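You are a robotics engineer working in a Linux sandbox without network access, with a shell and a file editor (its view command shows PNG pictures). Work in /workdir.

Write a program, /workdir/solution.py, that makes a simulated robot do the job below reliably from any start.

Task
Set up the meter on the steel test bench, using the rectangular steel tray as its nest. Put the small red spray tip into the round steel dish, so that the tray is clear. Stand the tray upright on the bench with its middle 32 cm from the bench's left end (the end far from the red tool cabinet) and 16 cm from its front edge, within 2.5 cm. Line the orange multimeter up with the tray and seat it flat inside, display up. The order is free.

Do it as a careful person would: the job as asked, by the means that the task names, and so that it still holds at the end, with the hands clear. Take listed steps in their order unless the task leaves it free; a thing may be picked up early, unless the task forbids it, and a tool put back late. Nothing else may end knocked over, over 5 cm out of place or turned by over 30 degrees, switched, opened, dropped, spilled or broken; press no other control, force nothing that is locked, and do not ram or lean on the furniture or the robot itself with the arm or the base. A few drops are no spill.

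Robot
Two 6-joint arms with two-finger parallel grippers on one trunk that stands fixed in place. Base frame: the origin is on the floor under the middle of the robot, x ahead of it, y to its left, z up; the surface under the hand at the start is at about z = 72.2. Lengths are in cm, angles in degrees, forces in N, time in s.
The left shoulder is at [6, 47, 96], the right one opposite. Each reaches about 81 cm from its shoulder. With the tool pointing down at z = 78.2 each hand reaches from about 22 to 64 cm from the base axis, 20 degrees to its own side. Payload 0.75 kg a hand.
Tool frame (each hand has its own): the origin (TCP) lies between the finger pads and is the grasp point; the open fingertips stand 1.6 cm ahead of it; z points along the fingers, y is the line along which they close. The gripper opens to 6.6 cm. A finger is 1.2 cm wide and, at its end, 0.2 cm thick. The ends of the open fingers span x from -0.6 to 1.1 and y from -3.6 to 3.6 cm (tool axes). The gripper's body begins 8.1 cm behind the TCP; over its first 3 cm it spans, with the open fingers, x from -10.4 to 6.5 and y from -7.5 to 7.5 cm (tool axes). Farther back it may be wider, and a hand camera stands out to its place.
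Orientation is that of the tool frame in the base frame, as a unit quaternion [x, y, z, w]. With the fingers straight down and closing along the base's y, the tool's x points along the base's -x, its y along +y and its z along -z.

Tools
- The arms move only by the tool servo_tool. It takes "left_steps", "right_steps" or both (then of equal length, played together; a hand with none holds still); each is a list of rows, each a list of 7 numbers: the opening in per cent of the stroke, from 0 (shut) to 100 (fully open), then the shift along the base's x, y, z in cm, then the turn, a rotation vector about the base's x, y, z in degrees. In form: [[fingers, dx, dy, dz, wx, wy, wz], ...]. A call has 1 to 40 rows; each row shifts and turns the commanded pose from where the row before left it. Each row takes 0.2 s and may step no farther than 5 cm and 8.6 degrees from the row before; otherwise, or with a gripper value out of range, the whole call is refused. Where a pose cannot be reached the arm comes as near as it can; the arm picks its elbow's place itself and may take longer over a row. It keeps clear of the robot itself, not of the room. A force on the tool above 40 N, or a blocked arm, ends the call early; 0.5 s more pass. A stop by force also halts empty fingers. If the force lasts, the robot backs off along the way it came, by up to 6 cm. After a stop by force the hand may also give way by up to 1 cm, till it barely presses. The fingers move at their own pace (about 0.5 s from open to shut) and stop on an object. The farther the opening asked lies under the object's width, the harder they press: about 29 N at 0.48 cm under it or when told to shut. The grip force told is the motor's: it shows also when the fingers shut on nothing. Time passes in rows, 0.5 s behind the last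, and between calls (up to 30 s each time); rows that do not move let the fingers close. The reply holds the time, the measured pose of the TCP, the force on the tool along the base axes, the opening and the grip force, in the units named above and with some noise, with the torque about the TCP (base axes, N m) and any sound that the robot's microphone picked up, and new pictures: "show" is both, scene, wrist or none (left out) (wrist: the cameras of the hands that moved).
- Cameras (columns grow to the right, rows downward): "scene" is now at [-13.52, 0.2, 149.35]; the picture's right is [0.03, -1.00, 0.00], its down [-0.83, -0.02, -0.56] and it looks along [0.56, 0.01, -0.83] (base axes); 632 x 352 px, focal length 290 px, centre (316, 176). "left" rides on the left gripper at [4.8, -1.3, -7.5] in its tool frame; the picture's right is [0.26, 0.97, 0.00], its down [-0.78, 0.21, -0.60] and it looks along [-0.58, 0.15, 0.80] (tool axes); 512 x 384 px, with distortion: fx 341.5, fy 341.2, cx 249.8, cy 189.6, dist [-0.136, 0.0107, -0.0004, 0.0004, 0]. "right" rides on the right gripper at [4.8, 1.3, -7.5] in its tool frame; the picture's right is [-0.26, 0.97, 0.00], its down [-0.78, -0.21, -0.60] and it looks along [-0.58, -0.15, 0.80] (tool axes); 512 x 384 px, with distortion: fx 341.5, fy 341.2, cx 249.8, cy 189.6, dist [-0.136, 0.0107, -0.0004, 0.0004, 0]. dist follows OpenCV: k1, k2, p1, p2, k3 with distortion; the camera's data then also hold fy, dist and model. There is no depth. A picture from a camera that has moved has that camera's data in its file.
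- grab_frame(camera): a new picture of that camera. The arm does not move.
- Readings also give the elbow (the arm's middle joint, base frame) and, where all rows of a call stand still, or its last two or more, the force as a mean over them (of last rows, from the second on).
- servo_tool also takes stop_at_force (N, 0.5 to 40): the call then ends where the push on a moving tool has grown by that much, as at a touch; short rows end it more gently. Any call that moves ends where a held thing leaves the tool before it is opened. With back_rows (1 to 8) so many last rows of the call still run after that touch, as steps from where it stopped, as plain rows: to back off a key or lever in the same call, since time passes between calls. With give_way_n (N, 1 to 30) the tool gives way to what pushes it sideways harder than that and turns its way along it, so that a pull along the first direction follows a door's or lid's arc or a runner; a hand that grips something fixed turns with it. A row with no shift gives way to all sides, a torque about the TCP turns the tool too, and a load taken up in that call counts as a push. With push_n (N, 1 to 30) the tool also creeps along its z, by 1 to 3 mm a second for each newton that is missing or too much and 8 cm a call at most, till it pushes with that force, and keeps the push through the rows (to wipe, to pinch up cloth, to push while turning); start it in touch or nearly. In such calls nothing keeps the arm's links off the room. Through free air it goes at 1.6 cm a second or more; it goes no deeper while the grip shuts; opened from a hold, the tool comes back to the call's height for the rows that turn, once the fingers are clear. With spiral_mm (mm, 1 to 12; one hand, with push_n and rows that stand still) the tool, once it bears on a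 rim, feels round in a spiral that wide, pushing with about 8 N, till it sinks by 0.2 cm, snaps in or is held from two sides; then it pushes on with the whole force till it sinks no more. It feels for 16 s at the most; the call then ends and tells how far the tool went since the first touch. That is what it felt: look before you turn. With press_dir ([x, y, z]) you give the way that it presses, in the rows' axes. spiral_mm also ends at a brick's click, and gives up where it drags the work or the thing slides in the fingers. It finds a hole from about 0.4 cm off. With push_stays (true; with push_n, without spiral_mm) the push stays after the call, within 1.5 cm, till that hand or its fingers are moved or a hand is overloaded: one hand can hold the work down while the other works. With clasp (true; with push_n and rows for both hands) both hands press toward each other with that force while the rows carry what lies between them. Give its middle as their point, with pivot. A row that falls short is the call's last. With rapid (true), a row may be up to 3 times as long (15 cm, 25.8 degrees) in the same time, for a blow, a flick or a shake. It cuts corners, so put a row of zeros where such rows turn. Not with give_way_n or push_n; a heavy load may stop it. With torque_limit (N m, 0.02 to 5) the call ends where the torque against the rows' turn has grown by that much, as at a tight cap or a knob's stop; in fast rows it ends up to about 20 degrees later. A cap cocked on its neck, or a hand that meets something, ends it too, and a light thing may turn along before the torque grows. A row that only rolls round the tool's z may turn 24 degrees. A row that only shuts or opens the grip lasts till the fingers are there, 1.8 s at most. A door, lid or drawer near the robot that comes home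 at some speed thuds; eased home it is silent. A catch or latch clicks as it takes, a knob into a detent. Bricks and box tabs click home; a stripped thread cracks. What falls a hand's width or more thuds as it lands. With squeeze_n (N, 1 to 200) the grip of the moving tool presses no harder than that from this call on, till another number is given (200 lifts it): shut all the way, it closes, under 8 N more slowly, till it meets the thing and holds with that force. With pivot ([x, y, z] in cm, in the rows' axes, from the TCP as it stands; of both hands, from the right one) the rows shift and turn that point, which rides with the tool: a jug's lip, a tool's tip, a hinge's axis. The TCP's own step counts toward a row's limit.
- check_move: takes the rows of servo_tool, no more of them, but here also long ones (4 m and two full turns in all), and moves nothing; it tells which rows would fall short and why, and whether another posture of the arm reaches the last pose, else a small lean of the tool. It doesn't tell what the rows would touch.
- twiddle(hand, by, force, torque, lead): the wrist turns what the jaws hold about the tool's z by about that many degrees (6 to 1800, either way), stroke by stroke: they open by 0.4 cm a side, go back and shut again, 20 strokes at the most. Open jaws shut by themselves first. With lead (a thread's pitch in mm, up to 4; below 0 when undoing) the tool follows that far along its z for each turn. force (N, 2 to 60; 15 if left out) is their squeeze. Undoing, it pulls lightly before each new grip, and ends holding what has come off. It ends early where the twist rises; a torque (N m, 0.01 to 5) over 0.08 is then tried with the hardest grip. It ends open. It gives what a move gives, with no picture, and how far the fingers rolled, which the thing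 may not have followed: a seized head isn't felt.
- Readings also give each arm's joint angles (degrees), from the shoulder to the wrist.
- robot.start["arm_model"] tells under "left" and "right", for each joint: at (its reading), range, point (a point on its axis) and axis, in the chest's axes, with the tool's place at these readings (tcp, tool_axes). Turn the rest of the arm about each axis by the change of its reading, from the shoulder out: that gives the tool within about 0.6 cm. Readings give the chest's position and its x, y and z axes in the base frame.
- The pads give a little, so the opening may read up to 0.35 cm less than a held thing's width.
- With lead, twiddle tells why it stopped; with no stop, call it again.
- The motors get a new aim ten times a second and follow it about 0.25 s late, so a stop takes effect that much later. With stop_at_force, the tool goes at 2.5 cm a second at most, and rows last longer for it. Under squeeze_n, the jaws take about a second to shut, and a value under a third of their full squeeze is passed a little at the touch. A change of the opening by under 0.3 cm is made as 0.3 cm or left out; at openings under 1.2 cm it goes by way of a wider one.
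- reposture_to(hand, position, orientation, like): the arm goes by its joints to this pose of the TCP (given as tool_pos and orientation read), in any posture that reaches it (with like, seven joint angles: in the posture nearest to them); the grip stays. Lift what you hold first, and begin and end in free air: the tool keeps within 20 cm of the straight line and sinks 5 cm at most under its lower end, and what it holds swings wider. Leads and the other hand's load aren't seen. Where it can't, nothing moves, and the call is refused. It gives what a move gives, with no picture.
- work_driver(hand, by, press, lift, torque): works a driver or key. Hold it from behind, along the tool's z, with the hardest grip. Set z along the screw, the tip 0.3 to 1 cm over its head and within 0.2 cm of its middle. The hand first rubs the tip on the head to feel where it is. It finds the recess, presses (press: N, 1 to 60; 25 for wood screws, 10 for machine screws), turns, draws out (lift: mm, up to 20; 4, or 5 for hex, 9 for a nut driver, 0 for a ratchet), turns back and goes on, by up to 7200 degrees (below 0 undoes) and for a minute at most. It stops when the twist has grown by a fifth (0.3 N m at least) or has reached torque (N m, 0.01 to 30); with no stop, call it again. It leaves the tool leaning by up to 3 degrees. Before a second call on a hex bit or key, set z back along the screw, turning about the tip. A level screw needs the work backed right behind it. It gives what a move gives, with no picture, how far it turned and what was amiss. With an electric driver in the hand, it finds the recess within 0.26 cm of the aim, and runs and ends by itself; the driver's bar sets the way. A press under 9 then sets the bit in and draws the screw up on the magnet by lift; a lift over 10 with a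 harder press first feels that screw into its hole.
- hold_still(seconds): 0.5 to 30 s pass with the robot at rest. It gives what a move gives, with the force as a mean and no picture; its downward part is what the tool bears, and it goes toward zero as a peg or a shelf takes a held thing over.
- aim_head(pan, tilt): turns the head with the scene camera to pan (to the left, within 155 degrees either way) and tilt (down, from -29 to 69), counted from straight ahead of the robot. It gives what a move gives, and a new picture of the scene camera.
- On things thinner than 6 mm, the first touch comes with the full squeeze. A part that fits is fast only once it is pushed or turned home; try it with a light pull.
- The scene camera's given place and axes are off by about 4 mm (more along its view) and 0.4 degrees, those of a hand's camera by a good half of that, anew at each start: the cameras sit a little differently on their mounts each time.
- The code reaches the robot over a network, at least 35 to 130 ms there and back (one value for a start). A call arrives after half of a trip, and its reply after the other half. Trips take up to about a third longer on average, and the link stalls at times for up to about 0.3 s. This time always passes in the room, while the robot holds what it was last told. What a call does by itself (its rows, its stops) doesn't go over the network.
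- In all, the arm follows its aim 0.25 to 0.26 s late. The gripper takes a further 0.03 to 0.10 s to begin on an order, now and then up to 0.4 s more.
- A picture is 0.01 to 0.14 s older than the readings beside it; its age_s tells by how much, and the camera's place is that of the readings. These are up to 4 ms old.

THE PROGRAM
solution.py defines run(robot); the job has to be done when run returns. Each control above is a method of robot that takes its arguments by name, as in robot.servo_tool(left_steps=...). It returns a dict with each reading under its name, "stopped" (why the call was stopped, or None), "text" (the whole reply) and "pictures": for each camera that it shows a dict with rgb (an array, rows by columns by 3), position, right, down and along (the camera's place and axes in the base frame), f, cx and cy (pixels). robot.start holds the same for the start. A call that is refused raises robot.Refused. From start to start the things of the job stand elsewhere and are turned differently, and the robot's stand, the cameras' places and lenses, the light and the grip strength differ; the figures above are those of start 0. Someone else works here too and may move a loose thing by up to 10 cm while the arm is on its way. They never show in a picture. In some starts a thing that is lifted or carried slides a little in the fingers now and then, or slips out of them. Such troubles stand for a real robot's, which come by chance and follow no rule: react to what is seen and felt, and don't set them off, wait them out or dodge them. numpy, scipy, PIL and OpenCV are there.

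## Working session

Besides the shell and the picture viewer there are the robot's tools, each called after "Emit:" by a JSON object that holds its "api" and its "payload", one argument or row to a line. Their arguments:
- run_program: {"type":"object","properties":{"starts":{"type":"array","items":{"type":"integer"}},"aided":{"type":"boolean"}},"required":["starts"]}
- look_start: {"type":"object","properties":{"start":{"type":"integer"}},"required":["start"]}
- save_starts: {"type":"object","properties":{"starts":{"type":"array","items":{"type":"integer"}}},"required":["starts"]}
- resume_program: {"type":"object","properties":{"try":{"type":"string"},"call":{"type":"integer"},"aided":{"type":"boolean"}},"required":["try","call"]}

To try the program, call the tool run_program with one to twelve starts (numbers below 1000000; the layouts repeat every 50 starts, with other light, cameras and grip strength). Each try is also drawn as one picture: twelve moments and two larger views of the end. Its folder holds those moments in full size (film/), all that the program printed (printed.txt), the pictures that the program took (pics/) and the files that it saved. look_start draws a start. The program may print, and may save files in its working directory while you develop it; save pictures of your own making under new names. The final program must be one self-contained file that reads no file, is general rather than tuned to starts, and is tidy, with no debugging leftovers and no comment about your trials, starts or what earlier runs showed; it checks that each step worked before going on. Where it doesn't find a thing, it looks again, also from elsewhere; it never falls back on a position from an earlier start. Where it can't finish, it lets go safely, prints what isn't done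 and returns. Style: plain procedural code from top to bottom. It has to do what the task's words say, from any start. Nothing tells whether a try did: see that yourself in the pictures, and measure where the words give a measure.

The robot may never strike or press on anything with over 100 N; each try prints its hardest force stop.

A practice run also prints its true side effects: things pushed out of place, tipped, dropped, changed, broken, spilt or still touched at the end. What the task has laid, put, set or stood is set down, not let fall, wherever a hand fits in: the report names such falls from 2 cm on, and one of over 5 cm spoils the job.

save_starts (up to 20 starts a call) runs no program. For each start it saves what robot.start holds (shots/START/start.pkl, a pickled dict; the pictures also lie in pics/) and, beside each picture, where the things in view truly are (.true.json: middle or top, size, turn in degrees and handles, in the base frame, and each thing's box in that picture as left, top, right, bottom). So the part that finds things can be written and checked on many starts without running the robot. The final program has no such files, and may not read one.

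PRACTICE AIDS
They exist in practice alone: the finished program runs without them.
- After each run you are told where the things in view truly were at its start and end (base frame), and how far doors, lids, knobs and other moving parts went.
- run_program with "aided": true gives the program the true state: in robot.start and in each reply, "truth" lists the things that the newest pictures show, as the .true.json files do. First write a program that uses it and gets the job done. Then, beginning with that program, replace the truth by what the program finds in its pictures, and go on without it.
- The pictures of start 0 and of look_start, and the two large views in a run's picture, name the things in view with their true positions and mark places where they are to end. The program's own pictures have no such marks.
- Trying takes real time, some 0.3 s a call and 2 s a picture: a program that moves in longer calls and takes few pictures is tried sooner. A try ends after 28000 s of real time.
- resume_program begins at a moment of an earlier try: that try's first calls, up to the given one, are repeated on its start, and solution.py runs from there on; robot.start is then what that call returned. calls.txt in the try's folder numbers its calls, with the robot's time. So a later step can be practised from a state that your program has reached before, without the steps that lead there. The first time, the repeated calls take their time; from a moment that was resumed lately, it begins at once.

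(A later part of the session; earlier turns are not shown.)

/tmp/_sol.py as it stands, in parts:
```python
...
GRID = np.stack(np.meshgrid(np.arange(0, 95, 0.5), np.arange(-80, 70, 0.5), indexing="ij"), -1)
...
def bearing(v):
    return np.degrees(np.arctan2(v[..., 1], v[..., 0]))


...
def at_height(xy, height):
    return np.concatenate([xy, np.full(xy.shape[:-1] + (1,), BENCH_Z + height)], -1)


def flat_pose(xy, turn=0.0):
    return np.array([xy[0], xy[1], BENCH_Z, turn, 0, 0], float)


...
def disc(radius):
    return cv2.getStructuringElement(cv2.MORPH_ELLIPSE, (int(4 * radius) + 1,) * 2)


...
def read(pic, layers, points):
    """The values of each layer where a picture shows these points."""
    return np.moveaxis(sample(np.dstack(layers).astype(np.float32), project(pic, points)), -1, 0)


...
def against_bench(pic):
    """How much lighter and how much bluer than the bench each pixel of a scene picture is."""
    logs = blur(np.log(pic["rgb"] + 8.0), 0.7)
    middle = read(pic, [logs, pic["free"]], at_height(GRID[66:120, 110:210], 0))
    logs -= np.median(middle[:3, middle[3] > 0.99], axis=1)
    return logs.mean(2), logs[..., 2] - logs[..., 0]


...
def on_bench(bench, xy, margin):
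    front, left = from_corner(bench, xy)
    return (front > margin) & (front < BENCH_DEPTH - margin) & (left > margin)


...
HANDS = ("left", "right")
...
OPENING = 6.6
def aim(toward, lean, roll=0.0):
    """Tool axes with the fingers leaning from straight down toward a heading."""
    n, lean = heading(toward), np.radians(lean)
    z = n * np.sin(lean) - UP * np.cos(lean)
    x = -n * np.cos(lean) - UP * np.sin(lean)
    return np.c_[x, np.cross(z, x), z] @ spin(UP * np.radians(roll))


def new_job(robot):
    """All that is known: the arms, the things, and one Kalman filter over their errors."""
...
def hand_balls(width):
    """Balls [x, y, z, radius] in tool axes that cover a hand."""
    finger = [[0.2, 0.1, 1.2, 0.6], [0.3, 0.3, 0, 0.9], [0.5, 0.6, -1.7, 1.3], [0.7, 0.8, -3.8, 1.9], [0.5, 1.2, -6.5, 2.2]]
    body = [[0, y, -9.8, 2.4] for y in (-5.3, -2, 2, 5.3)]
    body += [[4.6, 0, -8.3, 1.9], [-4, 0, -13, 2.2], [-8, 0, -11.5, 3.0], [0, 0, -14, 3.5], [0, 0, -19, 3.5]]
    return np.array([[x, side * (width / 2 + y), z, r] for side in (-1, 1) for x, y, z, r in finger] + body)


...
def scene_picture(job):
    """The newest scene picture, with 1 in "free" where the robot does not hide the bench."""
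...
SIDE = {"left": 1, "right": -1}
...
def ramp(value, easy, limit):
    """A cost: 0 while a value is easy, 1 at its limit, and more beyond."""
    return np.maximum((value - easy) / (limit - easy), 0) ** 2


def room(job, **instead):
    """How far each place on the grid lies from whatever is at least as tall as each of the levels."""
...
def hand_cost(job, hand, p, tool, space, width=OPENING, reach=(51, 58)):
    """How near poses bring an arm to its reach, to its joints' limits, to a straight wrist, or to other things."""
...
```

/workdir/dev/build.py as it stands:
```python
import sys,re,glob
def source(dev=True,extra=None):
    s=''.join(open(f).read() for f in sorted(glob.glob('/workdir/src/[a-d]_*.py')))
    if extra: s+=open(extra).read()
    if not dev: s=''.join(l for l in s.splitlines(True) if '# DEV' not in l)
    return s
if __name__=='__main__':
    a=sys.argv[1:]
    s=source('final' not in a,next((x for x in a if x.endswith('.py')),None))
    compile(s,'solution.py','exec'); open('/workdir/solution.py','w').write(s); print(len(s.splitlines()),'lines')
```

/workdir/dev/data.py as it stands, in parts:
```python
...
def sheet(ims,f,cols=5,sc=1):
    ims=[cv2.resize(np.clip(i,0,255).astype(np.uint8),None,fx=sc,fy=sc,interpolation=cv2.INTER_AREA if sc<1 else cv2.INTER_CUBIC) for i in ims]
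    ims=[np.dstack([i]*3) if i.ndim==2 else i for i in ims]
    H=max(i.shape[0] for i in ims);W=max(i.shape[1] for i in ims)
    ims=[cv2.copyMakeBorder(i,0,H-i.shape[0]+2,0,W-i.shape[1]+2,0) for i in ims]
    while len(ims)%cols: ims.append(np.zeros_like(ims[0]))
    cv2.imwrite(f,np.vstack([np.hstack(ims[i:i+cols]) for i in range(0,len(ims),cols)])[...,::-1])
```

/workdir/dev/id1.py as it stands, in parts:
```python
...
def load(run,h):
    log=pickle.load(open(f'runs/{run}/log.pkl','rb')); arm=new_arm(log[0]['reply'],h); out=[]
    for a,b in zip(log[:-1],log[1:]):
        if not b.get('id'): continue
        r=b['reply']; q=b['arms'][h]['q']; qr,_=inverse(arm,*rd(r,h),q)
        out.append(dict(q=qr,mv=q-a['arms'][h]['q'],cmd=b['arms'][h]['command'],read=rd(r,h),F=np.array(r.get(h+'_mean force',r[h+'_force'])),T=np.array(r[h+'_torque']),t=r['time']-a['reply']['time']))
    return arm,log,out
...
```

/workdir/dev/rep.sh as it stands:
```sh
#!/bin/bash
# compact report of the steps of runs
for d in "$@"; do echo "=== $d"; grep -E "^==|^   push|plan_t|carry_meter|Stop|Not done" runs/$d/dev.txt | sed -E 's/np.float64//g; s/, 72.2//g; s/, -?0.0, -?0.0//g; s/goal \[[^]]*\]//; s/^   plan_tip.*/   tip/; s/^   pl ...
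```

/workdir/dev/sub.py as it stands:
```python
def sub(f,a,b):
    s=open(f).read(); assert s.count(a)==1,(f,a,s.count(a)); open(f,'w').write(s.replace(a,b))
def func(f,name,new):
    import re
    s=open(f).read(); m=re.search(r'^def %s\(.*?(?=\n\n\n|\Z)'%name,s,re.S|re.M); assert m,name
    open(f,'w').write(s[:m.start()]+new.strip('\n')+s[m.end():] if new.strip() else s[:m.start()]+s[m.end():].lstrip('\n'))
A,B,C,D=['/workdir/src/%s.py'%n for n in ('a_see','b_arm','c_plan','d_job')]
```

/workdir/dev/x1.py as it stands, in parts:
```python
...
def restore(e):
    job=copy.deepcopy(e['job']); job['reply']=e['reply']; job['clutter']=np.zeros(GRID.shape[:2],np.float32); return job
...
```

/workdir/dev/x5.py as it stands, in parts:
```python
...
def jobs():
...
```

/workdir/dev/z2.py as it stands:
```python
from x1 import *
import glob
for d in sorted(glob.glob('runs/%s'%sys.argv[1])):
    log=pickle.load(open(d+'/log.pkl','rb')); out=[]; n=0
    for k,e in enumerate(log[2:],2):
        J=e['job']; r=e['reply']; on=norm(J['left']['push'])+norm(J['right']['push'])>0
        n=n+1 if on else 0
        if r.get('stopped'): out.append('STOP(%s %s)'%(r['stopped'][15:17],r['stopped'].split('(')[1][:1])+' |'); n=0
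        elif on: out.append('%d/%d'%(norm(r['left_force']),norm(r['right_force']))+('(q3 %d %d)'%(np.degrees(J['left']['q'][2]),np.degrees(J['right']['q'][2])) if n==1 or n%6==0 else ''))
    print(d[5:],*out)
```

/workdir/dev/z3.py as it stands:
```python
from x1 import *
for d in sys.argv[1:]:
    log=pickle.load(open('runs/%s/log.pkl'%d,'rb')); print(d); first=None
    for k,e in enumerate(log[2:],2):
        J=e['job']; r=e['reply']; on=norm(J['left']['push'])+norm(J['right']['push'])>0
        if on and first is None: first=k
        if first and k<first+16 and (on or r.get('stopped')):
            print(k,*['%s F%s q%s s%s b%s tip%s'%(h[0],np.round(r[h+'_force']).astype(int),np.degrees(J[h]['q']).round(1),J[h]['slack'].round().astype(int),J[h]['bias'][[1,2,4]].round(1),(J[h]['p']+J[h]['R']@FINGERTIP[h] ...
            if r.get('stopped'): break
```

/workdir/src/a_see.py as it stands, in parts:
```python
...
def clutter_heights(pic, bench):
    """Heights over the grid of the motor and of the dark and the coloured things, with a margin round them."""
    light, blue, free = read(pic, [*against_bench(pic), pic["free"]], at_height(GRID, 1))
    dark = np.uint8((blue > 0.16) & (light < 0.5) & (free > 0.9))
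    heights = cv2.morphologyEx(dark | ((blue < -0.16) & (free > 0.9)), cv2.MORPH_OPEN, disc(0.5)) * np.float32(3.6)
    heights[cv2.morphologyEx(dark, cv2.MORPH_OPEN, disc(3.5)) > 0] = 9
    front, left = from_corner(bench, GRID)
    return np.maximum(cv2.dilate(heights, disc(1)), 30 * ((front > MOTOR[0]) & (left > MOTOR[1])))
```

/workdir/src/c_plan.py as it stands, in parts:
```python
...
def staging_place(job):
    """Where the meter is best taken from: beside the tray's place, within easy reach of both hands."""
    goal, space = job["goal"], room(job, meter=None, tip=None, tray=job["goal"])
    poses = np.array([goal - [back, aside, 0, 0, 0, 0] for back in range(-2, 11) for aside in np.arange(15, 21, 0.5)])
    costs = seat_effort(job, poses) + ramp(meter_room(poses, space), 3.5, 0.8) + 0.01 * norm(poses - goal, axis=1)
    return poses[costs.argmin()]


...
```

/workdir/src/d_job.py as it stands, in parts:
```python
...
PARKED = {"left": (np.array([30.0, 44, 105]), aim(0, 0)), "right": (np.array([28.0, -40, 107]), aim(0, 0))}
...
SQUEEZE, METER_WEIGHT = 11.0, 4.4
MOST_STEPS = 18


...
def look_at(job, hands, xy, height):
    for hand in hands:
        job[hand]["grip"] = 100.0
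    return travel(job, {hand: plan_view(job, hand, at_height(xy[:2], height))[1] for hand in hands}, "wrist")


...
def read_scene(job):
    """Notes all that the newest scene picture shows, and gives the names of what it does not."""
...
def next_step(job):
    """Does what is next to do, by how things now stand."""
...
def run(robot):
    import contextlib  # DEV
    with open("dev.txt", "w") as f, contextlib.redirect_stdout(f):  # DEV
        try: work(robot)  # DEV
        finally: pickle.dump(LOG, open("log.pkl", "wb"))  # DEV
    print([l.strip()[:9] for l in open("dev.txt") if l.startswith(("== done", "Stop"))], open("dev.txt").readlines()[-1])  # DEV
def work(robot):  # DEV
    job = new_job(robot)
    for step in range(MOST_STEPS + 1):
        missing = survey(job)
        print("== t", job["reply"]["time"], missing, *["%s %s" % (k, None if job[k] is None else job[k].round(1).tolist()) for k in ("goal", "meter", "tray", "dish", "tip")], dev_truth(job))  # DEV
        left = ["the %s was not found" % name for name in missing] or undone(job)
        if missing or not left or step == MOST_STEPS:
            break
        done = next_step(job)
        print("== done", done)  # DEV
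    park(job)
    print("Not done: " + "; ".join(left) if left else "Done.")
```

```bash
cd /workdir; bash dev/rep.sh 025_start0 025_start1 025_start4 025_start5 | cut -c1-230 | head -80; cd dev; cd ..; python3 dev/z2.py '025*' | cut -c1-600; grep -m3 Stopped runs/025_start0/dev.txt runs/025_start4/dev.txt runs/025_start1/dev.txt
```

```text
=== 025_start0

4.3 [] meter [27.7, -6.3, 5.5] tray [38.9, 21.8, 90.6] tip [38.9, 22.0] tray(38.6 22.0 73.9 -90 0) meter(27.4 -6.4 75.0 5 0) push right [270. 2.7 1.5] == done False
19.9 [] meter [30.8, -1.8, 7.8] tray [38.9, 21.8, 90.6] tip [38.9, 22.0] tray(38.6 22.0 73.9 -90 0) meter(30.4 -1.9 75.0 7 0) push left [90. 2.7 10. ] == done True
46.3 [] meter [33.2, -11.9, 23.6] tray [38.9, 21.8, 90.6] tip [38.9, 22.0] tray(38.6 22.0 73.9 -90 0) meter(32.8 -12.1 75.0 23 0) push right [0. 5.8 6. ] == done True
72.7 [] meter [26.9, -16.0, 410.5] tray [38.9, 21.8, 90.6] tip [38.9, 22.0] tray(38.6 22.0 73.9 -90 0) meter(26.7 -16.2 75.0 51 0) push right [180. 5.8 8. ] == done True
95.0 [] meter [30.1, -8.0, 93.0] tray [38.9, 21.8, 90.6] tip [38.9, 22.0] tray(38.6 22.0 73.9 -90 0) meter(29.8 -8.2 75.0 94 0) tray left (0, 0, -90, 0) 0.0 == done True
118.3 [] meter [30.1, -8.0, 93.0] tray [32.2, 9.8, 90.1] tip [32.3, 10.0] tray(32.0 10.0 73.9 -90 0) meter(29.8 -8.2 75.0 94 0) tip == done True
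148.7 [] meter [30.1, -8.0, 93.0] tray [32.4, 9.9, 90.0] tip [53.0, 4.9] tray(32.0 10.0 73.9 -90 0) meter(29.8 -8.2 75.0 94 0) carry_meter [0.2] Stopped: stopped in row 14 (right hand): the force on the tool passed its limit at 40
161.4 [] meter [30.1, -8.0, 93.0] tray [32.4, 9.9, 90.0] tip [53.0, 4.8] tray(32.0 10.0 73.9 -90 0) meter(29.8 -8.2 75.0 94 0) carry_meter [0.2] Stopped: stopped in row 14 (left hand): the force on the tool passed its limit at 48 
173.7 [] meter [30.1, -8.0, 93.0] tray [32.4, 9.9, 90.0] tip [53.0, 4.9] tray(32.0 10.0 73.9 -90 0) meter(29.8 -8.2 75.0 94 0) carry_meter [0.2] Stopped: stopped in row 14 (left hand): the force on the tool passed its limit at 44 
186.1 [] meter [30.1, -8.0, 93.0] tray [32.4, 9.9, 90.0] tip [53.0, 4.9] tray(32.0 10.0 73.9 -90 0) meter(29.8 -8.2 75.0 94 0) carry_meter [0.2] Stopped: stopped in row 14 (left hand): the force on the tool passed its limit at 40 
198.4 [] meter [30.1, -8.0, 93.0] tray [32.4, 9.9, 90.0] tip [53.1, 4.9] tray(32.0 10.0 73.9 -90 0) meter(29.8 -8.2 75.0 94 0) carry_meter [0.2] Stopped: stopped in row 14 (left hand): the force on the tool passed its limit at 40 
211.0 [] meter [30.1, -8.0, 93.0] tray [32.4, 9.9, 90.0] tip [53.1, 4.9] tray(32.0 10.0 73.9 -90 0) meter(29.8 -8.2 75.0 94 0) carry_meter [0.2] Stopped: stopped in row 14 (left hand): the force on the tool passed its limit at 40 
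223.6 [] meter [30.1, -8.0, 93.0] tray [32.4, 9.9, 90.0] tip [53.1, 4.9] tray(32.0 10.0 73.9 -90 0) meter(29.8 -8.2 75.0 94 0) carry_meter [0.2] Stopped: stopped in row 14 (left hand): the force on the tool passed its limit at 45 
236.0 [] meter [30.1, -8.0, 93.0] tray [32.4, 9.9, 90.0] tip [53.1, 4.9] tray(32.0 10.0 73.9 -90 0) meter(29.8 -8.2 75.0 94 0) carry_meter [0.2] Stopped: stopped in row 14 (left hand): the force on the tool passed its limit at 40 
248.4 [] meter [30.1, -8.0, 453.3] tray [32.4, 9.9, 90.0] tip [53.0, 4.9] tray(32.0 10.0 73.9 -90 0) meter(29.8 -8.2 75.0 94 0) carry_meter [0.2] Stopped: stopped in row 14 (left hand): the force on the tool passed its limit at 49
260.9 [] meter [30.1, -8.0, 453.2] tray [32.4, 9.9, 90.0] tip [53.1, 4.9] tray(32.0 10.0 73.9 -90 0) meter(29.8 -8.2 75.0 94 0) carry_meter [0.2] Stopped: stopped in row 14 (left hand): the force on the tool passed its limit at 44
273.4 [] meter [30.1, -8.0, 93.0] tray [32.4, 9.9, 90.0] tip [53.0, 4.9] tray(32.0 10.0 73.9 -90 0) meter(29.8 -8.2 75.0 94 0) carry_meter [0.2] Stopped: stopped in row 14 (right hand): the force on the tool passed its limit at 40
286.4 [] meter [30.1, -8.0, 93.0] tray [32.4, 9.9, 90.0] tip [53.0, 4.9] tray(32.0 10.0 73.9 -90 0) meter(29.8 -8.2 75.0 94 0) carry_meter [0.2] Stopped: stopped in row 14 (left hand): the force on the tool passed its limit at 43 
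299.0 [] meter [30.1, -8.0, 93.0] tray [32.4, 9.9, 90.0] tip [53.0, 4.8] tray(32.0 10.0 73.9 -90 0) meter(29.8 -8.2 75.0 94 0) Not done: the meter is not seated in the tray

=== 025_start1

4.3 [] meter [38.4, -12.3, 76.8] tray [47.1, 21.1, 89.9] tip [47.5, 21.3] tray(47.0 20.5 73.9 -90 0) meter(38.0 -13.0 75.0 77 0) push right [90. 2.7 4.5] == done True
26.3 [] meter [43.3, -13.7, 82.0] tray [47.1, 21.1, 89.9] tip [47.4, 21.3] tray(47.0 20.5 73.9 -90 0) meter(42.9 -14.4 75.0 83 0) push right [180. 1.93 4.5 ] == done True
48.3 [] meter [43.8, -8.8, 89.7] tray [47.1, 21.1, 89.9] tip [47.5, 21.3] tray(47.0 20.5 73.9 -90 0) meter(43.4 -9.5 75.0 90 0) tray left (0, 3, -90, 0) 0.13103602653347085 == done True
72.9 [] meter [43.8, -8.8, 89.7] tray [48.0, 6.3, 90.3] tip [48.2, 6.6] tray(47.7 5.9 73.9 -91 0) meter(43.4 -9.5 75.0 90 0) tip == done True
104.4 [] meter [43.8, -8.8, 89.6] tray [48.0, 6.3, 89.4] tip [69.9, 15.2] tray(47.7 5.9 73.9 -91 0) meter(43.4 -9.5 75.0 90 0) carry_meter [1.89] Stopped: stopped in row 2 (left hand): the force on the tool passed its limit at 40 
133.6 [] meter [43.9, -11.5, 108.4] tray [48.0, 6.5, 89.3] tip [69.9, 15.2] tray(47.7 5.9 73.9 -91 0) meter(43.5 -12.3 75.0 109 0) push right [180. -5.8 3. ] == done True
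157.9 [] meter [43.3, -8.1, 92.9] tray [48.0, 6.5, 89.3] tip [69.9, 15.2] tray(47.7 5.9 73.9 -91 0) meter(42.9 -8.8 75.0 93 0) carry_meter [1.68] Stopped: stopped in row 6 (left hand): the force on the tool passed its limit at 40 
190.7 [] meter [44.7, -4.1, 92.7] tray [47.8, 8.6, 93.6] tip [69.9, 15.2] tray(47.4 8.2 73.9 -87 0) meter(44.3 -4.8 75.0 93 0) tray left (0, 0, -90, 15) 0.075 == done True
214.2 [] meter [44.6, -4.9, 88.3] tray [47.7, 6.4, 88.6] tip [69.9, 15.2] tray(47.4 5.8 73.9 -92 0) meter(44.2 -5.6 75.0 88 0) carry_meter [1.23] == done False
243.0 [] meter [45.0, -8.1, 87.1] tray [48.5, 4.9, 89.9] tip [69.9, 15.2] tray(48.3 4.4 73.9 -91 0) meter(44.6 -8.8 75.0 87 0) tray left (0, 0, -90, 15) 0.07933534124531494 == done True
266.4 [] meter [45.0, -8.1, 87.0] tray [47.5, 6.3, 89.7] tip [69.9, 15.2] tray(47.1 5.7 73.9 -92 0) meter(44.6 -8.8 75.0 87 0) carry_meter [2.01] == done False
269.4 [] meter [45.0, -8.1, 87.1] tray [47.5, 6.3, 89.7] tip [69.9, 15.2] tray(47.1 5.7 73.9 -92 0) meter(44.6 -8.8 75.0 87 0) carry_meter [2.01] == done False
272.7 [] meter [45.0, -8.1, 87.0] tray [47.5, 6.3, 89.7] tip [69.9, 15.2] tray(47.1 5.7 73.9 -92 0) meter(44.6 -8.8 75.0 87 0) carry_meter [2.01] == done False
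275.9 [] meter [45.0, -8.1, 87.1] tray [47.5, 6.3, 89.7] tip [69.9, 15.2] tray(47.1 5.7 73.9 -92 0) meter(44.6 -8.8 75.0 87 0) carry_meter [2.01] == done False
279.1 [] meter [45.0, -8.1, 87.1] tray [47.5, 6.3, 89.7] tip [69.9, 15.2] tray(47.1 5.7 73.9 -92 0) meter(44.6 -8.8 75.0 87 0) carry_meter [2.01] == done False
282.3 [] meter [45.0, -8.1, 87.0] tray [47.5, 6.3, 89.7] tip [69.9, 15.2] tray(47.1 5.7 73.9 -92 0) meter(44.6 -8.8 75.0 87 0) carry_meter [2.01] == done False
285.3 [] meter [45.0, -8.1, 87.0] tray [47.5, 6.3, 89.7] tip [69.9, 15.2] tray(47.1 5.7 73.9 -92 0) meter(44.6 -8.8 75.0 87 0) carry_meter [2.01] == done False
288.7 [] meter [45.0, -8.1, 87.1] tray [47.5, 6.3, 89.7] tip [69.9, 15.2] tray(47.1 5.7 73.9 -92 0) meter(44.6 -8.8 75.0 87 0) carry_meter [2.01] == done False
291.9 [] meter [45.0, -8.1, 87.0] tray [47.5, 6.3, 89.7] tip [69.9, 15.2] tray(47.1 5.7 73.9 -92 0) meter(44.6 -8.8 75.0 87 0) Not done: the meter is not seated in the tray

=== 025_start4

3.9 [] meter [31.5, -19.1, 149.6] tray [41.7, 17.1, 92.3] tip [41.9, 17.3] tray(42.2 17.0 73.9 -90 0) meter(31.6 -19.6 75.0 150 0) push right [90. -1.8 8. ] == done True
30.8 [] meter [35.4, -11.1, 147.7] tray [41.7, 17.1, 92.3] tip [41.9, 17.4] tray(42.2 17.0 73.9 -90 0) meter(35.5 -11.6 75.0 148 0) push right [180. -5.8 10. ] == done True
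59.5 [] meter [29.7, -2.8, 97.9] tray [41.7, 17.1, 92.3] tip [41.9, 17.4] tray(42.2 17.0 73.9 -90 0) meter(29.9 -3.2 75.0 98 0) tray left (0, 0, -90, 0) 0.0 == done True
83.3 [] meter [29.2, -5.3, 89.2] tray [36.7, 5.8, 91.1] tip [36.7, 5.9] tray(37.0 5.6 73.9 -91 0) meter(29.3 -5.7 75.0 89 0) tip == done True
113.5 [] meter [29.2, -5.3, 89.2] tray [36.8, 5.9, 89.3] tip [56.8, -7.0] tray(37.0 5.6 73.9 -91 0) meter(29.3 -5.7 75.0 89 0) carry_meter [0.28] Stopped: stopped in row 14 (left hand): the force on the tool passed its limit at 43
126.0 [] meter [29.2, -5.3, 89.2] tray [36.8, 5.9, 89.3] tip [56.8, -7.0] tray(37.0 5.6 73.9 -91 0) meter(29.3 -5.7 75.0 89 0) carry_meter [0.28] Stopped: stopped in row 14 (right hand): the force on the tool passed its limit at 4
138.7 [] meter [29.2, -5.3, 89.2] tray [36.8, 5.9, 89.3] tip [56.8, -7.0] tray(37.0 5.6 73.9 -91 0) meter(29.3 -5.7 75.0 89 0) carry_meter [0.28] Stopped: stopped in row 14 (left hand): the force on the tool passed its limit at 40
150.8 [] meter [29.2, -5.3, 89.2] tray [36.8, 5.9, 89.3] tip [56.8, -7.0] tray(37.0 5.6 73.9 -91 0) meter(29.3 -5.7 75.0 89 0) carry_meter [0.28] Stopped: stopped in row 14 (left hand): the force on the tool passed its limit at 40
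163.1 [] meter [29.2, -5.3, 89.2] tray [36.8, 5.9, 89.3] tip [56.8, -7.0] tray(37.0 5.6 73.9 -91 0) meter(29.3 -5.7 75.0 89 0) carry_meter [0.28] Stopped: stopped in row 14 (left hand): the force on the tool passed its limit at 46
175.3 [] meter [29.2, -5.3, 89.2] tray [36.8, 5.9, 89.3] tip [56.8, -7.0] tray(37.0 5.6 73.9 -91 0) meter(29.3 -5.7 75.0 89 0) carry_meter [0.28] Stopped: stopped in row 14 (left hand): the force on the tool passed its limit at 46
187.6 [] meter [29.2, -5.3, 89.2] tray [36.8, 5.9, 89.3] tip [56.8, -7.0] tray(37.0 5.6 73.9 -91 0) meter(29.3 -5.7 75.0 89 0) carry_meter [0.28] Stopped: stopped in row 14 (left hand): the force on the tool passed its limit at 49
199.9 [] meter [29.2, -5.3, 89.2] tray [36.8, 5.9, 89.3] tip [56.8, -7.0] tray(37.0 5.6 73.9 -91 0) meter(29.3 -5.7 75.0 89 0) carry_meter [0.28] Stopped: stopped in row 14 (right hand): the force on the tool passed its limit at 4
212.2 [] meter [29.2, -5.3, 89.2] tray [36.8, 5.9, 89.3] tip [56.8, -7.0] tray(37.0 5.6 73.9 -91 0) meter(29.3 -5.7 75.0 89 0) carry_meter [0.28] Stopped: stopped in row 14 (right hand): the force on the tool passed its limit at 4
224.6 [] meter [29.2, -5.3, 89.2] tray [36.8, 5.9, 89.3] tip [56.8, -7.0] tray(37.0 5.6 73.9 -91 0) meter(29.3 -5.7 75.0 89 0) carry_meter [0.28] Stopped: stopped in row 14 (left hand): the force on the tool passed its limit at 50
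236.8 [] meter [29.2, -5.3, 89.2] tray [36.8, 5.9, 89.3] tip [56.8, -7.0] tray(37.0 5.6 73.9 -91 0) meter(29.3 -5.7 75.0 89 0) carry_meter [0.28] Stopped: stopped in row 14 (left hand): the force on the tool passed its limit at 47
249.2 [] meter [29.2, -5.3, 89.2] tray [36.8, 5.9, 89.3] tip [56.8, -7.0] tray(37.0 5.6 73.9 -91 0) meter(29.3 -5.7 75.0 89 0) carry_meter [0.28] Stopped: stopped in row 14 (left hand): the force on the tool passed its limit at 51
261.4 [] meter [29.2, -5.3, 89.2] tray [36.8, 5.9, 89.3] tip [56.8, -7.0] tray(37.0 5.6 73.9 -91 0) meter(29.3 -5.7 75.0 89 0) carry_meter [0.28] Stopped: stopped in row 14 (left hand): the force on the tool passed its limit at 42
274.0 [] meter [29.2, -5.3, 89.2] tray [36.8, 5.9, 89.3] tip [56.8, -7.0] tray(37.0 5.6 73.9 -91 0) meter(29.3 -5.7 75.0 89 0) carry_meter [0.28] Stopped: stopped in row 14 (left hand): the force on the tool passed its limit at 48
286.4 [] meter [29.2, -5.3, 89.2] tray [36.8, 5.9, 89.3] tip [56.8, -7.0] tray(37.0 5.6 73.9 -91 0) meter(29.3 -5.7 75.0 89 0) Not done: the meter is not seated in the tray

=== 025_start5

4.2 [] meter [30.8, -22.2, 180.1] tray [34.0, 16.4, 91.9] tip [33.9, 16.7] tray(34.4 17.0 73.9 -90 0) meter(31.2 -22.1 75.0 -180 0) push right [90. -2.7 10. ] == done True
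26.8 [] meter [32.5, -11.8, 155.7] tray [34.0, 16.4, 91.9] tip [33.9, 16.7] tray(34.4 17.0 73.9 -90 0) meter(32.8 -11.7 75.0 156 0) push right [ 0. -5.8 6. ] == done True
51.2 [] meter [37.6, -15.5, 124.9] tray [34.0, 16.4, 91.9] tip [33.9, 16.7] tray(34.4 17.0 73.9 -90 0) meter(38.0 -15.4 75.0 125 0) push right [180. -3.87 6. ] == done True
77.2 [] meter [35.2, -9.6, 100.5] tray [34.0, 16.4, 91.9] tip [33.9, 16.7] tray(34.4 17.0 73.9 -90 0) meter(35.6 -9.4 75.0 101 0) tray left (0, 0, -90, 0) 0.0 == done True
102.2 [] meter [35.2, -9.6, 100.5] tray [36.3, 4.3, 90.3] tip [36.2, 4.5] tray(36.7 4.9 73.9 -90 0) meter(35.6 -9.4 75.0 101 0) tip == done True
135.3 [] meter [35.2, -9.6, 100.5] tray [36.4, 4.4, 90.0] tip [60.4, 4.8] tray(36.7 4.9 73.9 -90 0) meter(35.6 -9.4 75.0 101 0) carry_meter [0.72] == done False
182.7 [] meter [35.8, -9.6, 100.5] tray [34.7, 14.0, 112.1] tip [60.4, 4.8] tray(35.3 14.1 73.9 -68 0) meter(36.1 -9.4 75.0 101 0) tray left (0, 0, -90, 0) 0.0 == done True
207.0 [] meter [35.8, -9.6, 100.4] tray [36.0, 4.1, 90.3] tip [60.4, 4.8] tray(36.6 4.7 73.9 -90 0) meter(36.1 -9.4 75.0 101 0) carry_meter [1.] == done True
259.2 [] meter [36.7, 5.3, 72.5, 94.5, 1.1, -1.3] tray [36.0, 5.0, 93.9] tip [60.4, 4.8] tray(36.5 5.8 73.9 -85 0) meter(37.1 5.9 75.4 94 0)

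025_start0 STOP(14 r) | STOP(14 l) | STOP(14 l) | STOP(14 l) | STOP(14 l) | STOP(14 l) | STOP(14 l) | STOP(14 l) | STOP(14 l) | STOP(14 l) | STOP(14 r) | STOP(14 l) |
025_start1 26/15(q3 74 106) 23/16 32/14 STOP(2  l) | 28/13(q3 78 107) 24/14 18/17 24/28 STOP(6  l) | 28/19(q3 85 95) 30/17(q3 81 104) 27/13 11/8 23/12
025_start12 22/23(q3 95 133) 20/26 18/22 17/29 19/29 17/33(q3 106 107) 17/31 17/20 24/27 19/12
025_start17 25/22(q3 97 131) 26/21 17/23 19/25 17/28 16/29(q3 116 112) 16/28 12/30 19/28 13/15 16/28 25/25(q3 122 100) 27/27
025_start4 STOP(14 l) | STOP(14 r) | STOP(14 l) | STOP(14 l) | STOP(14 l) | STOP(14 l) | STOP(14 l) | STOP(14 r) | STOP(14 r) | STOP(14 l) | STOP(14 l) | STOP(14 l) | STOP(14 l) | STOP(14 l) |
025_start5 13/11(q3 92 118) 12/14 14/21 19/25 15/27 16/29(q3 109 105) 14/33 21/24 27/19 29/19 29/19 31/26(q3 91 117) 8/14(q3 91 116) 15/13 16/22 18/22 18/27 14/30(q3 109 105) 16/31 16/31 17/29 15/31 13/30 25/24(q3 117 92)
025_start6 16/16(q3 94 128) 16/17 15/21 15/25 16/26 14/26(q3 114 111) 16/29 15/29 23/25 24/15
025_start9 21/18(q3 90 128) 21/16 19/17 16/27 16/28 17/27(q3 98 103) 15/28 17/31 27/31 25/26 18/16 16/30(q3 101 80) 25/12 23/28
runs/025_start0/dev.txt:Stopped: stopped in row 14 (right hand): the force on the tool passed its limit at 40 N (the readings are from after the stop) (hand on the other arm); the commanded pose is now the measured one
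runs/025_start0/dev.txt:Stopped: stopped in row 14 (left hand): the force on the tool passed its limit at 48 N (the readings are from after the stop) (hand on the other arm); the commanded pose is now the measured one
runs/025_start0/dev.txt:Stopped: stopped in row 14 (left hand): the force on the tool passed its limit at 44 N (the readings are from after the stop) (hand on the other arm); the commanded pose is now the measured one
runs/025_start4/dev.txt:Stopped: stopped in row 14 (left hand): the force on the tool passed its limit at 43 N (the readings are from after the stop) (hand on the other arm); the commanded pose is now the measured one
runs/025_start4/dev.txt:Stopped: stopped in row 14 (right hand): the force on the tool passed its limit at 40 N (the readings are from after the stop) (hand on the other arm); the commanded pose is now the measured one
runs/025_start4/dev.txt:Stopped: stopped in row 14 (left hand): the force on the tool passed its limit at 40 N (the readings are from after the stop) (hand on the other arm); the commanded pose is now the measured one
runs/025_start1/dev.txt:Stopped: stopped in row 2 (left hand): the force on the tool passed its limit at 40 N (the readings are from after the stop); the commanded pose is now the measured one
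runs/025_start1/dev.txt:Stopped: stopped in row 6 (left hand): the force on the tool passed its limit at 40 N (the readings are from after the stop); the commanded pose is now the measured one
```

```bash
cd /workdir; grep -E "effort|push" runs/025_start1/dev.txt | head; python3 dev/z3.py 025_start1 | cut -c1-220;  grep -n -A14 "carry_meter \[1.23" runs/025_start1/dev.txt | cut -c1-200; grep -A60 "carry_meter \[1.23" runs/025_start1/dev.txt | grep -E "hold|carry |line_up|done" | cut -c1-200
```

```text
   effort 1.79 1.56 [41.65 -9.54 72.2  88.75  0.    0.  ]
   push right [90.   2.7  4.5] 0.4 [ 42.86 -12.9   72.2   87.11   0.     0.  ]
   effort 2.95 1.56 [41.65 -9.54 72.2  88.75  0.    0.  ]
   push right [180.     1.93   4.5 ] 0.4 [43.63 -9.22 72.2  89.46  0.    0.  ]
   effort 1.88 1.56 [41.65 -8.54 72.2  88.75  0.    0.  ]
   effort 1.88 1.56 [41.65 -8.54 72.2  88.75  0.    0.  ]
   effort 1.88 1.56 [41.65 -8.54 72.2  88.75  0.    0.  ]
   effort 2.20 1.56 [41.65 -8.54 72.2  88.75  0.    0.  ]
   push right [180.   -5.8   3. ] 0.4 [43.35 -8.59 72.2  93.58  0.    0.  ]
   effort 1.61 1.03 [38.65 -8.54 72.2  88.75  0.    0.  ]
025_start1
49 l F[-11  24   1] q[ 45.7  52.9  74.8  77.8  28.2 -10.5] s[0 0 0 0 0 0] b[0. 0. 0.] tip[43.9 -3.7 75.3] [ -4 -15  -2] 
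50 l F[-10  22  -1] q[ 45.7  53.   74.6  76.9  28.6 -10. ] s[0 0 0 0 0 0] b[0. 0. 0.] tip[43.8 -3.6 75.3] [ -6 -15   0] 
51 l F[ 10  -5 -30] q[47.2 52.9 71.2 67.6 30.5  1.7] s[ 1 -1 -1 -1  1  1] b[0. 0. 0.] tip[42.7 -5.  76.4] [11  0 -9] 
52 l F[-10  10   0] q[47.4 52.8 71.9 67.7 30.1  1.7] s[ 1 -1  1  1 -1 -1] b[-1.5  0.4 -0.3] tip[42.4 -4.9 76.1] [ 0  1 -2] stopped in row 2 (left hand): the force on the tool passed its limit at 40 N (the readings are fr
187:   carry_meter [1.23] {'left': np.float64(-81.42101362156858), 'right': np.float64(78.57898637843142)}
188-   #91 l [-0.58 -0.27 -0.08] [-1. 63.  3.] F28 r [-0.03  0.74 -0.  ] [-3. 73.  4.] F24
189-   observe left meter [-0.01 -0.18 -0.16  0.24  0.12 -0.04] view 0.99 found 1.00 chi 0.8 [0.1  0.15 0.35 0.44 0.82 0.61]
190-   observe right meter [-0.02  0.12 -0.09 -0.06 -0.22 -0.15] view 0.99 found 0.96 chi 0.4 [0.21 0.28 0.38 0.43 1.12 0.92]
191-   #92 l [-0.06  0.27 -0.17] [ 76.  34. -14.] F6 r [-0.07  0.16 -0.31] [ 84.  37. -33.] F6
192-   observe left meter [-0.02  0.05 -0.01  0.08  0.1  -0.06] view 0.45 found 1.00 chi 0.1 [0.1  0.08 0.28 0.58 0.85 0.97]
193-   observe right meter [-0.03 -0.06  0.06 -0.06  0.06  0.21] view 0.42 found 0.91 chi 0.3 [0.15 0.09 0.38 1.06 1.04 1.69]
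194-   #93 l [-0.04  0.2  -0.08] [ 83.  32. -21.] F18 r [-0.1   0.16 -0.13] [ 91.  36. -41.] F15
195-   observe left meter [-0.04 -0.02  0.01  0.1   0.05 -0.14] view 0.45 found 1.00 chi 0.1 [0.05 0.09 0.19 0.53 0.65 0.7 ]
196-   observe right meter [-0.04 -0.05  0.09  0.03 -0.25  0.13] view 0.42 found 0.94 chi 0.3 [0.06 0.09 0.2  0.66 0.64 0.87]
197-   #94 l [ 0.03  0.09 -0.01] [ 84.  31. -22.] F18 r [0.08 0.23 0.09] [ 94.  36. -43.] F14
198-   #95 l [-0.15 -0.02 -0.15] [ 83.  31. -20.] F21 r [0.02 0.16 0.12] [ 94.  36. -44.] F15
199-   #96 r [-0.47  0.81  0.18] [ 95.  35. -43.] F18
200-   hold [   0.47   -0.16    3.11 -179.82   -0.     -0.  ] width 10.74 [44.63 -4.95 72.2  88.41  0.    0.  ] tip(68.1 14.2 75.0 -46 0) tray(47.7 5.5 74.0 -91 0) meter(44.6 -5.9 75.0 89 0)
201-   #99 l [ 1.13  1.7  -1.01] [72. 32. -7.] F11 r [ 0.47 -0.9  -1.66] [ 85.  37. -33.] F8
   hold [   0.47   -0.16    3.11 -179.82   -0.     -0.  ] width 10.74 [44.63 -4.95 72.2  88.41  0.    0.  ] tip(68.1 14.2 75.0 -46 0) tray(47.7 5.5 74.0 -91 0) meter(44.6 -5.9 75.0 89 0)
   carry [-0.74 -0.37  1.31  4.11  0.    0.  ] width 7.99 tip(68.1 14.2 75.0 -46 0) tray(48.3 4.4 73.9 -91 0) meter(44.6 -8.8 75.0 87 0)
   carry [-0.73 -0.18  0.76  1.53  0.    0.  ] width 8.46 tip(68.1 14.2 75.0 -46 0) tray(48.3 4.4 73.9 -91 0) meter(44.6 -8.8 75.0 87 0)
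== done False
== done True
== done False
== done False
```

```bash
cd /workdir; cat dev/x9.py; cd dev; python3 x9.py 1 | cut -c1-200
```

```text
from x1 import *
J=pickle.load(open('/tmp/jobs.pkl','rb'))
for i in map(int,sys.argv[1:]):
    job=J[i]; g=job['goal']; print(i,g[:2],staging_place(job)[:2]); ys=np.arange(-22,-12.9,1.); print('  ',ys+g[1])
    for x in range(27,39,1): print(x,seat_effort(job,np.array([flat_pose([x,g[1]+y],g[3]) for y in ys])))
1 [48.25  6.  ] [38.25 -9.  ]
   [-16. -15. -14. -13. -12. -11. -10.  -9.  -8.  -7.]
27 [1.15 0.99 0.85 0.75 0.66 0.6  0.55 0.53 0.53 0.52]
28 [1.2  1.04 0.9  0.78 0.67 0.59 0.54 0.51 0.52 0.58]
29 [1.28 1.1  0.95 0.8  0.68 0.59 0.54 0.5  0.57 0.62]
30 [1.38 1.17 0.99 0.83 0.7  0.62 0.55 0.51 0.57 0.62]
31 [1.46 1.24 1.05 0.88 0.75 0.65 0.57 0.52 0.56 0.59]
32 [1.56 1.33 1.13 0.95 0.81 0.7  0.61 0.54 0.5  0.54]
33 [1.67 1.44 1.22 1.03 0.88 0.76 0.66 0.58 0.52 0.47]
34 [1.8  1.56 1.33 1.13 0.96 0.83 0.72 0.61 0.53 0.49]
35 [1.93 1.68 1.46 1.25 1.06 0.9  0.76 0.65 0.57 0.51]
36 [2.06 1.8  1.56 1.34 1.15 0.98 0.82 0.7  0.61 0.54]
37 [2.2  1.93 1.68 1.46 1.25 1.07 0.9  0.77 0.67 0.59]
38 [2.36 2.08 1.83 1.59 1.37 1.17 1.   0.85 0.74 0.68]
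```

```bash
cd /workdir; cat > dev/p3.py <<'EOF'
from x5 import *
ims=[]
for a in sys.argv[1:]:
    d,*ks=a.split(':'); log=pickle.load(open('/workdir/runs/%s/log.pkl'%d,'rb'))
    sv=[k for k,e in enumerate(log) if k>1 and 'scene' in e['reply'].get('pictures',{}) and 'left' not in e['reply']['pictures'] and norm(e['job']['left']['p']-PARKED['left'][0])<4 and norm(e['job']['right']['p']-PARKED['right'][0])<4]
    for n in ks:
        job=restore(log[sv[int(n)]])
        with contextlib.redirect_stdout(io.StringIO()): read_scene(job)
        pic=scene_picture(job)
        top=read(pic,[pic['rgb']],at_height(GRID,1)).transpose(1,2,0).astype(np.uint8).copy()
        c=job['clutter']; top[...,0]=np.where(c>0,np.minimum(top[...,0].astype(int)+40+8*np.minimum(c,10),255),top[...,0])
        ims.append(cv2.resize(top[30:170,60:270][::-1,::-1],None,fx=2.5,fy=2.5,interpolation=cv2.INTER_LINEAR))
sheet(ims,'/workdir/viz/m.png',3,1)
EOF
cd dev; python3 p3.py 025_start1:0:1:2:4:5:6
```

```text
(no output)
```

View /workdir/viz/m.png

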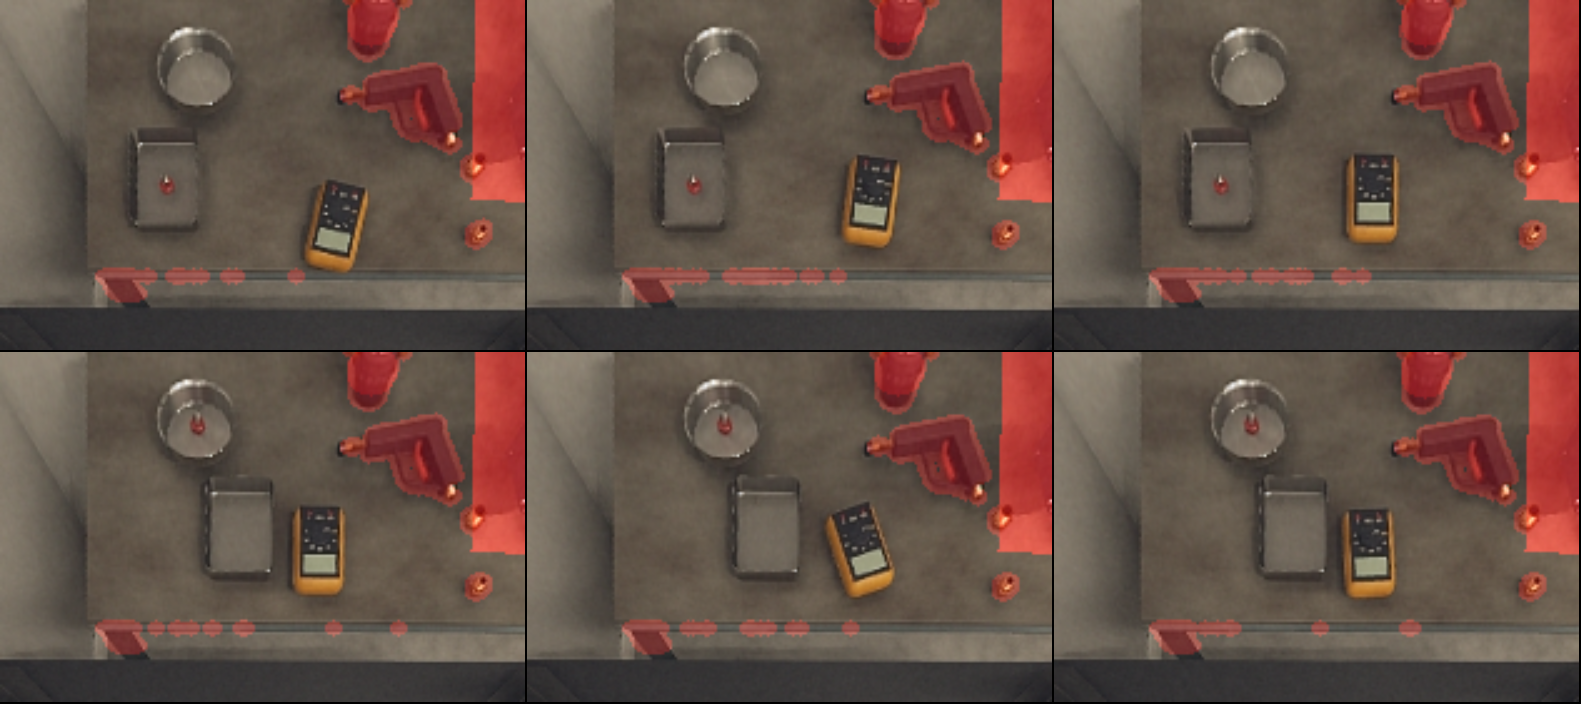

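```bash
cd /workdir; python3 - <<'EOF'
import sys; sys.path.insert(0,'dev')
from sub import *
sub(A,'''    light, blue, free = read(pic, [*against_bench(pic), pic["free"]], at_height(GRID, 1))
    dark = np.uint8((blue > 0.16) & (light < 0.5) & (free > 0.9))
    heights = cv2.morphologyEx(dark | ((blue < -0.16) & (free > 0.9)), cv2.MORPH_OPEN, disc(0.5)) * np.float32(3.6)
''','''    light, blue, free = read(pic, [*against_bench(pic), pic["free"]], at_height(GRID, 1))
    shown = (free > 0.9) & on_bench(bench, GRID, 1.5)
    dark = np.uint8((blue > 0.16) & (light < 0.5) & shown)
    heights = cv2.morphologyEx(dark | ((blue < -0.16) & shown), cv2.MORPH_OPEN, disc(0.5)) * np.float32(3.6)
''')
func(C,'plan_view','''
def plan_view(job, hand, target, shared=False):
    """The cost of a pose from which a hand's camera has a point in the middle of its picture, and that pose.
    If both hands share the view, each keeps to its own side of the point."""
    toward = bearing(target - job[hand]["points"][1])
    options = np.array([(turn, lean) for turn in (0, -20, 20, -40, 40) for lean in (0, 10, 20, 30)])
    tools = np.array([aim(toward + turn, lean) for turn, lean in options])
    places = target - tools @ [-10.5, 2.5 * SIDE[hand], 17.5]
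    balls = hand_balls(OPENING)
    aside = SIDE[hand] * (places[:, None, 1] + tools[:, 1] @ balls[:, :3].T - target[1]) - balls[:, 3]
    costs = hand_cost(job, hand, places, tools, room(job)) + np.abs(options) @ [0.002, 0.005] + shared * ramp(aside.min(1), 4, 2)
    return costs.min(), (places[costs.argmin()], tools[costs.argmin()])
''')
sub(D,'''plan_view(job, hand, at_height(xy[:2], height))[1] for hand in hands}, "wrist")''','''plan_view(job, hand, at_height(xy[:2], height), len(hands) > 1)[1] for hand in hands}, "wrist")''')
sub(C,'''for back in range(-2, 11) for aside in np.arange(15, 21, 0.5)])''','''for back in range(-2, 11) for aside in np.arange(13, 21, 0.5)])''')
EOF
cat > dev/p4.py <<'EOF'
from x5 import *
J=pickle.load(open('/tmp/jobs.pkl','rb')); job=J[0]
for t in [(30,-8),(29,-5),(30,-12),(38,-9),(33,10),(47,5),(37,15),(30,-20)]:
    t=at_height(np.array(t,float),3); job['meter']=flat_pose(t,90); out=[]
    for sh in (False,True):
        P=[]; s=''
        for h in HANDS:
            c,(p,R)=plan_view(job,h,t,sh); b=hand_balls(6.6); P.append(p+b[:,:3]@R.T); s+=' %s c%.2f p%s lean%.0f'%(h[0],c,p.round(),np.degrees(np.arccos(-R[2,2])))
        out.append(s+' gap %.1f'%((norm(P[0][:,None]-P[1][None],axis=-1)-b[:,3]-b[:,3:]).min()))
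    print(t[:2],*out)
EOF
cd dev; python3 p4.py; cd ..; python3 dev/x5.py
```

```text
[30. -8.]  l c0.04 p[24.  1. 93.] lean0 r c0.00 p[ 22. -16.  93.] lean0 gap -3.9  l c0.09 p[27.  5. 91.] lean10 r c0.10 p[ 25. -21.  91.] lean10 gap 8.2
[29. -5.]  l c0.00 p[22.  4. 93.] lean0 r c0.00 p[ 22. -13.  93.] lean0 gap -3.7  l c0.09 p[26.  8. 91.] lean10 r c0.09 p[ 25. -18.  91.] lean10 gap 8.4
[ 30. -12.]  l c0.05 p[23. -1. 91.] lean10 r c0.00 p[ 22. -19.  93.] lean0 gap 0.9  l c0.09 p[27.  1. 91.] lean10 r c0.12 p[ 24. -24.  91.] lean10 gap 8.1
[38. -9.]  l c0.05 p[29.  1. 91.] lean10 r c0.00 p[ 29. -15.  93.] lean0 gap 0.1  l c0.09 p[33.  4. 91.] lean10 r c0.11 p[ 26. -20.  88.] lean20 gap 10.0
[33. 10.]  l c0.00 p[25. 17. 93.] lean0 r c0.05 p[25. -1. 91.] lean10 gap 0.6  l c0.13 p[31. 24. 91.] lean10 r c0.09 p[29. -3. 91.] lean10 gap 8.9
[47.  5.]  l c0.00 p[38. 11. 93.] lean0 r c0.05 p[37. -4. 91.] lean10 gap -0.6  l c0.10 p[34. 15. 88.] lean20 r c0.10 p[35. -6. 88.] lean20 gap 9.1
[37. 15.]  l c0.00 p[28. 21. 93.] lean0 r c0.10 p[28.  2. 88.] lean20 gap 5.1  l c0.13 p[34. 28. 91.] lean10 r c0.10 p[28.  2. 88.] lean20 gap 11.9
[ 30. -20.]  l c0.10 p[22. -6. 88.] lean20 r c0.00 p[ 21. -26.  93.] lean0 gap 5.6  l c0.10 p[22. -6. 88.] lean20 r c0.77 p[ 23. -32.  91.] lean10 gap 10.9
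[0, 1, 2, 3, 4, 5, 6, 7, 8, 9, 10, 11, 12, 13, 17, 19, 20, 22, 26]
0 [32.  9.] (30.5 -9.2 90) [0.2  0.26 0.17 0.28 0.36 0.2  0.26 0.44] -90.0 95.0
1 [48.  6.] (38.2 -8.5 90) [0.82 1.39 0.67 0.69 1.11 0.81 1.14 0.98] -85.0 85.0
2 [33. 10.] (29.8 -8.5 90) [0.18 0.21 0.17 0.29 0.29 0.2  0.22 0.45] -90.0 90.0
3 [37. 10.] (29.8 -8.2 90) [0.21 0.24 0.2  0.33 0.31 0.24 0.25 0.51] -90.0 90.0
4 [38.  6.] (29.6 -10.1 89) [0.36 0.46 0.28 0.51 0.42 0.35 0.45 0.54] -91.0 89.0
5 [37.  4.] (29.9 -12.4 91) [0.61 0.75 0.47 0.59 0.84 0.62 0.69 0.85] -94.0 91.0
6 [33.  5.] (30.2 -11.0 90) [0.48 0.56 0.41 0.49 0.59 0.48 0.54 0.66] -90.0 90.0
7 [37. 16.] (36.4 -2.4 90) [0.44 0.46 0.44 0.57 0.46 0.46 0.48 0.66] -90.0 90.0
8 [37.  5.] (30.0 -11.0 90) [0.48 0.55 0.36 0.49 0.57 0.46 0.53 0.67] -90.0 90.0
9 [41.  6.] (31.0 -9.0 90) [0.28 0.61 0.22 0.24 0.39 0.25 0.43 0.52] -90.0 85.0
10 [33. 10.] (29.8 -8.8 90) [0.19 0.22 0.17 0.29 0.31 0.2  0.22 0.45] -90.0 90.0
11 [36.  5.] (30.2 -10.8 90) [0.46 0.53 0.39 0.48 0.6  0.46 0.51 0.7 ] -90.0 90.0
12 [38.  5.] (29.5 -11.4 90) [0.48 0.58 0.33 0.56 0.6  0.47 0.56 0.6 ] -95.0 90.0
13 [37. 11.] (30.0 -7.9 90) [0.22 0.25 0.22 0.34 0.29 0.26 0.26 0.51] -90.0 90.0
17 [33.  6.] (29.8 -10.4 90) [0.42 0.48 0.37 0.51 0.54 0.43 0.46 0.66] -90.0 90.0
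19 [37.  5.] (30.7 -11.1 90) [0.51 0.6  0.43 0.51 0.63 0.51 0.57 0.72] -90.0 90.0
20 [38.  5.] (30.2 -11.0 91) [0.5  0.57 0.28 0.57 0.58 0.43 0.55 0.59] -94.0 91.0
22 [35. 14.] (33.2 -4.6 90) [0.28 0.29 0.28 0.41 0.3  0.31 0.31 0.5 ] -90.0 90.0
26 [36.  5.] (30.5 -10.2 90) [0.42 0.5  0.37 0.46 0.55 0.43 0.48 0.67] -90.0 90.0
```

```bash
cd /workdir; python3 - <<'EOF'
import sys; sys.path.insert(0,'dev')
from sub import *
sub(D,'MOST_STEPS = 18\n','MOST_STEPS, MOST_FAILURES = 20, 5\n')
sub(D,'''    job = new_job(robot)
    for step''','''    job, failures = new_job(robot), 0
    for step''')
sub(D,'step == MOST_STEPS:','step == MOST_STEPS or failures == MOST_FAILURES:')
sub(D,'''        done = next_step(job)
        print("== done", done)  # DEV
''','''        failures = 0 if next_step(job) else failures + 1
        print("== done", not failures)  # DEV
''')
sub(D,'''[l.strip()[:9] for l in open("dev.txt") if l.startswith(("== done", "Stop"))]''','''"".join(l.replace("== done ", "")[0] for l in open("dev.txt") if l.startswith(("== done", "Stop")))''')
EOF
python3 dev/build.py
```

```text
1358 lines
```

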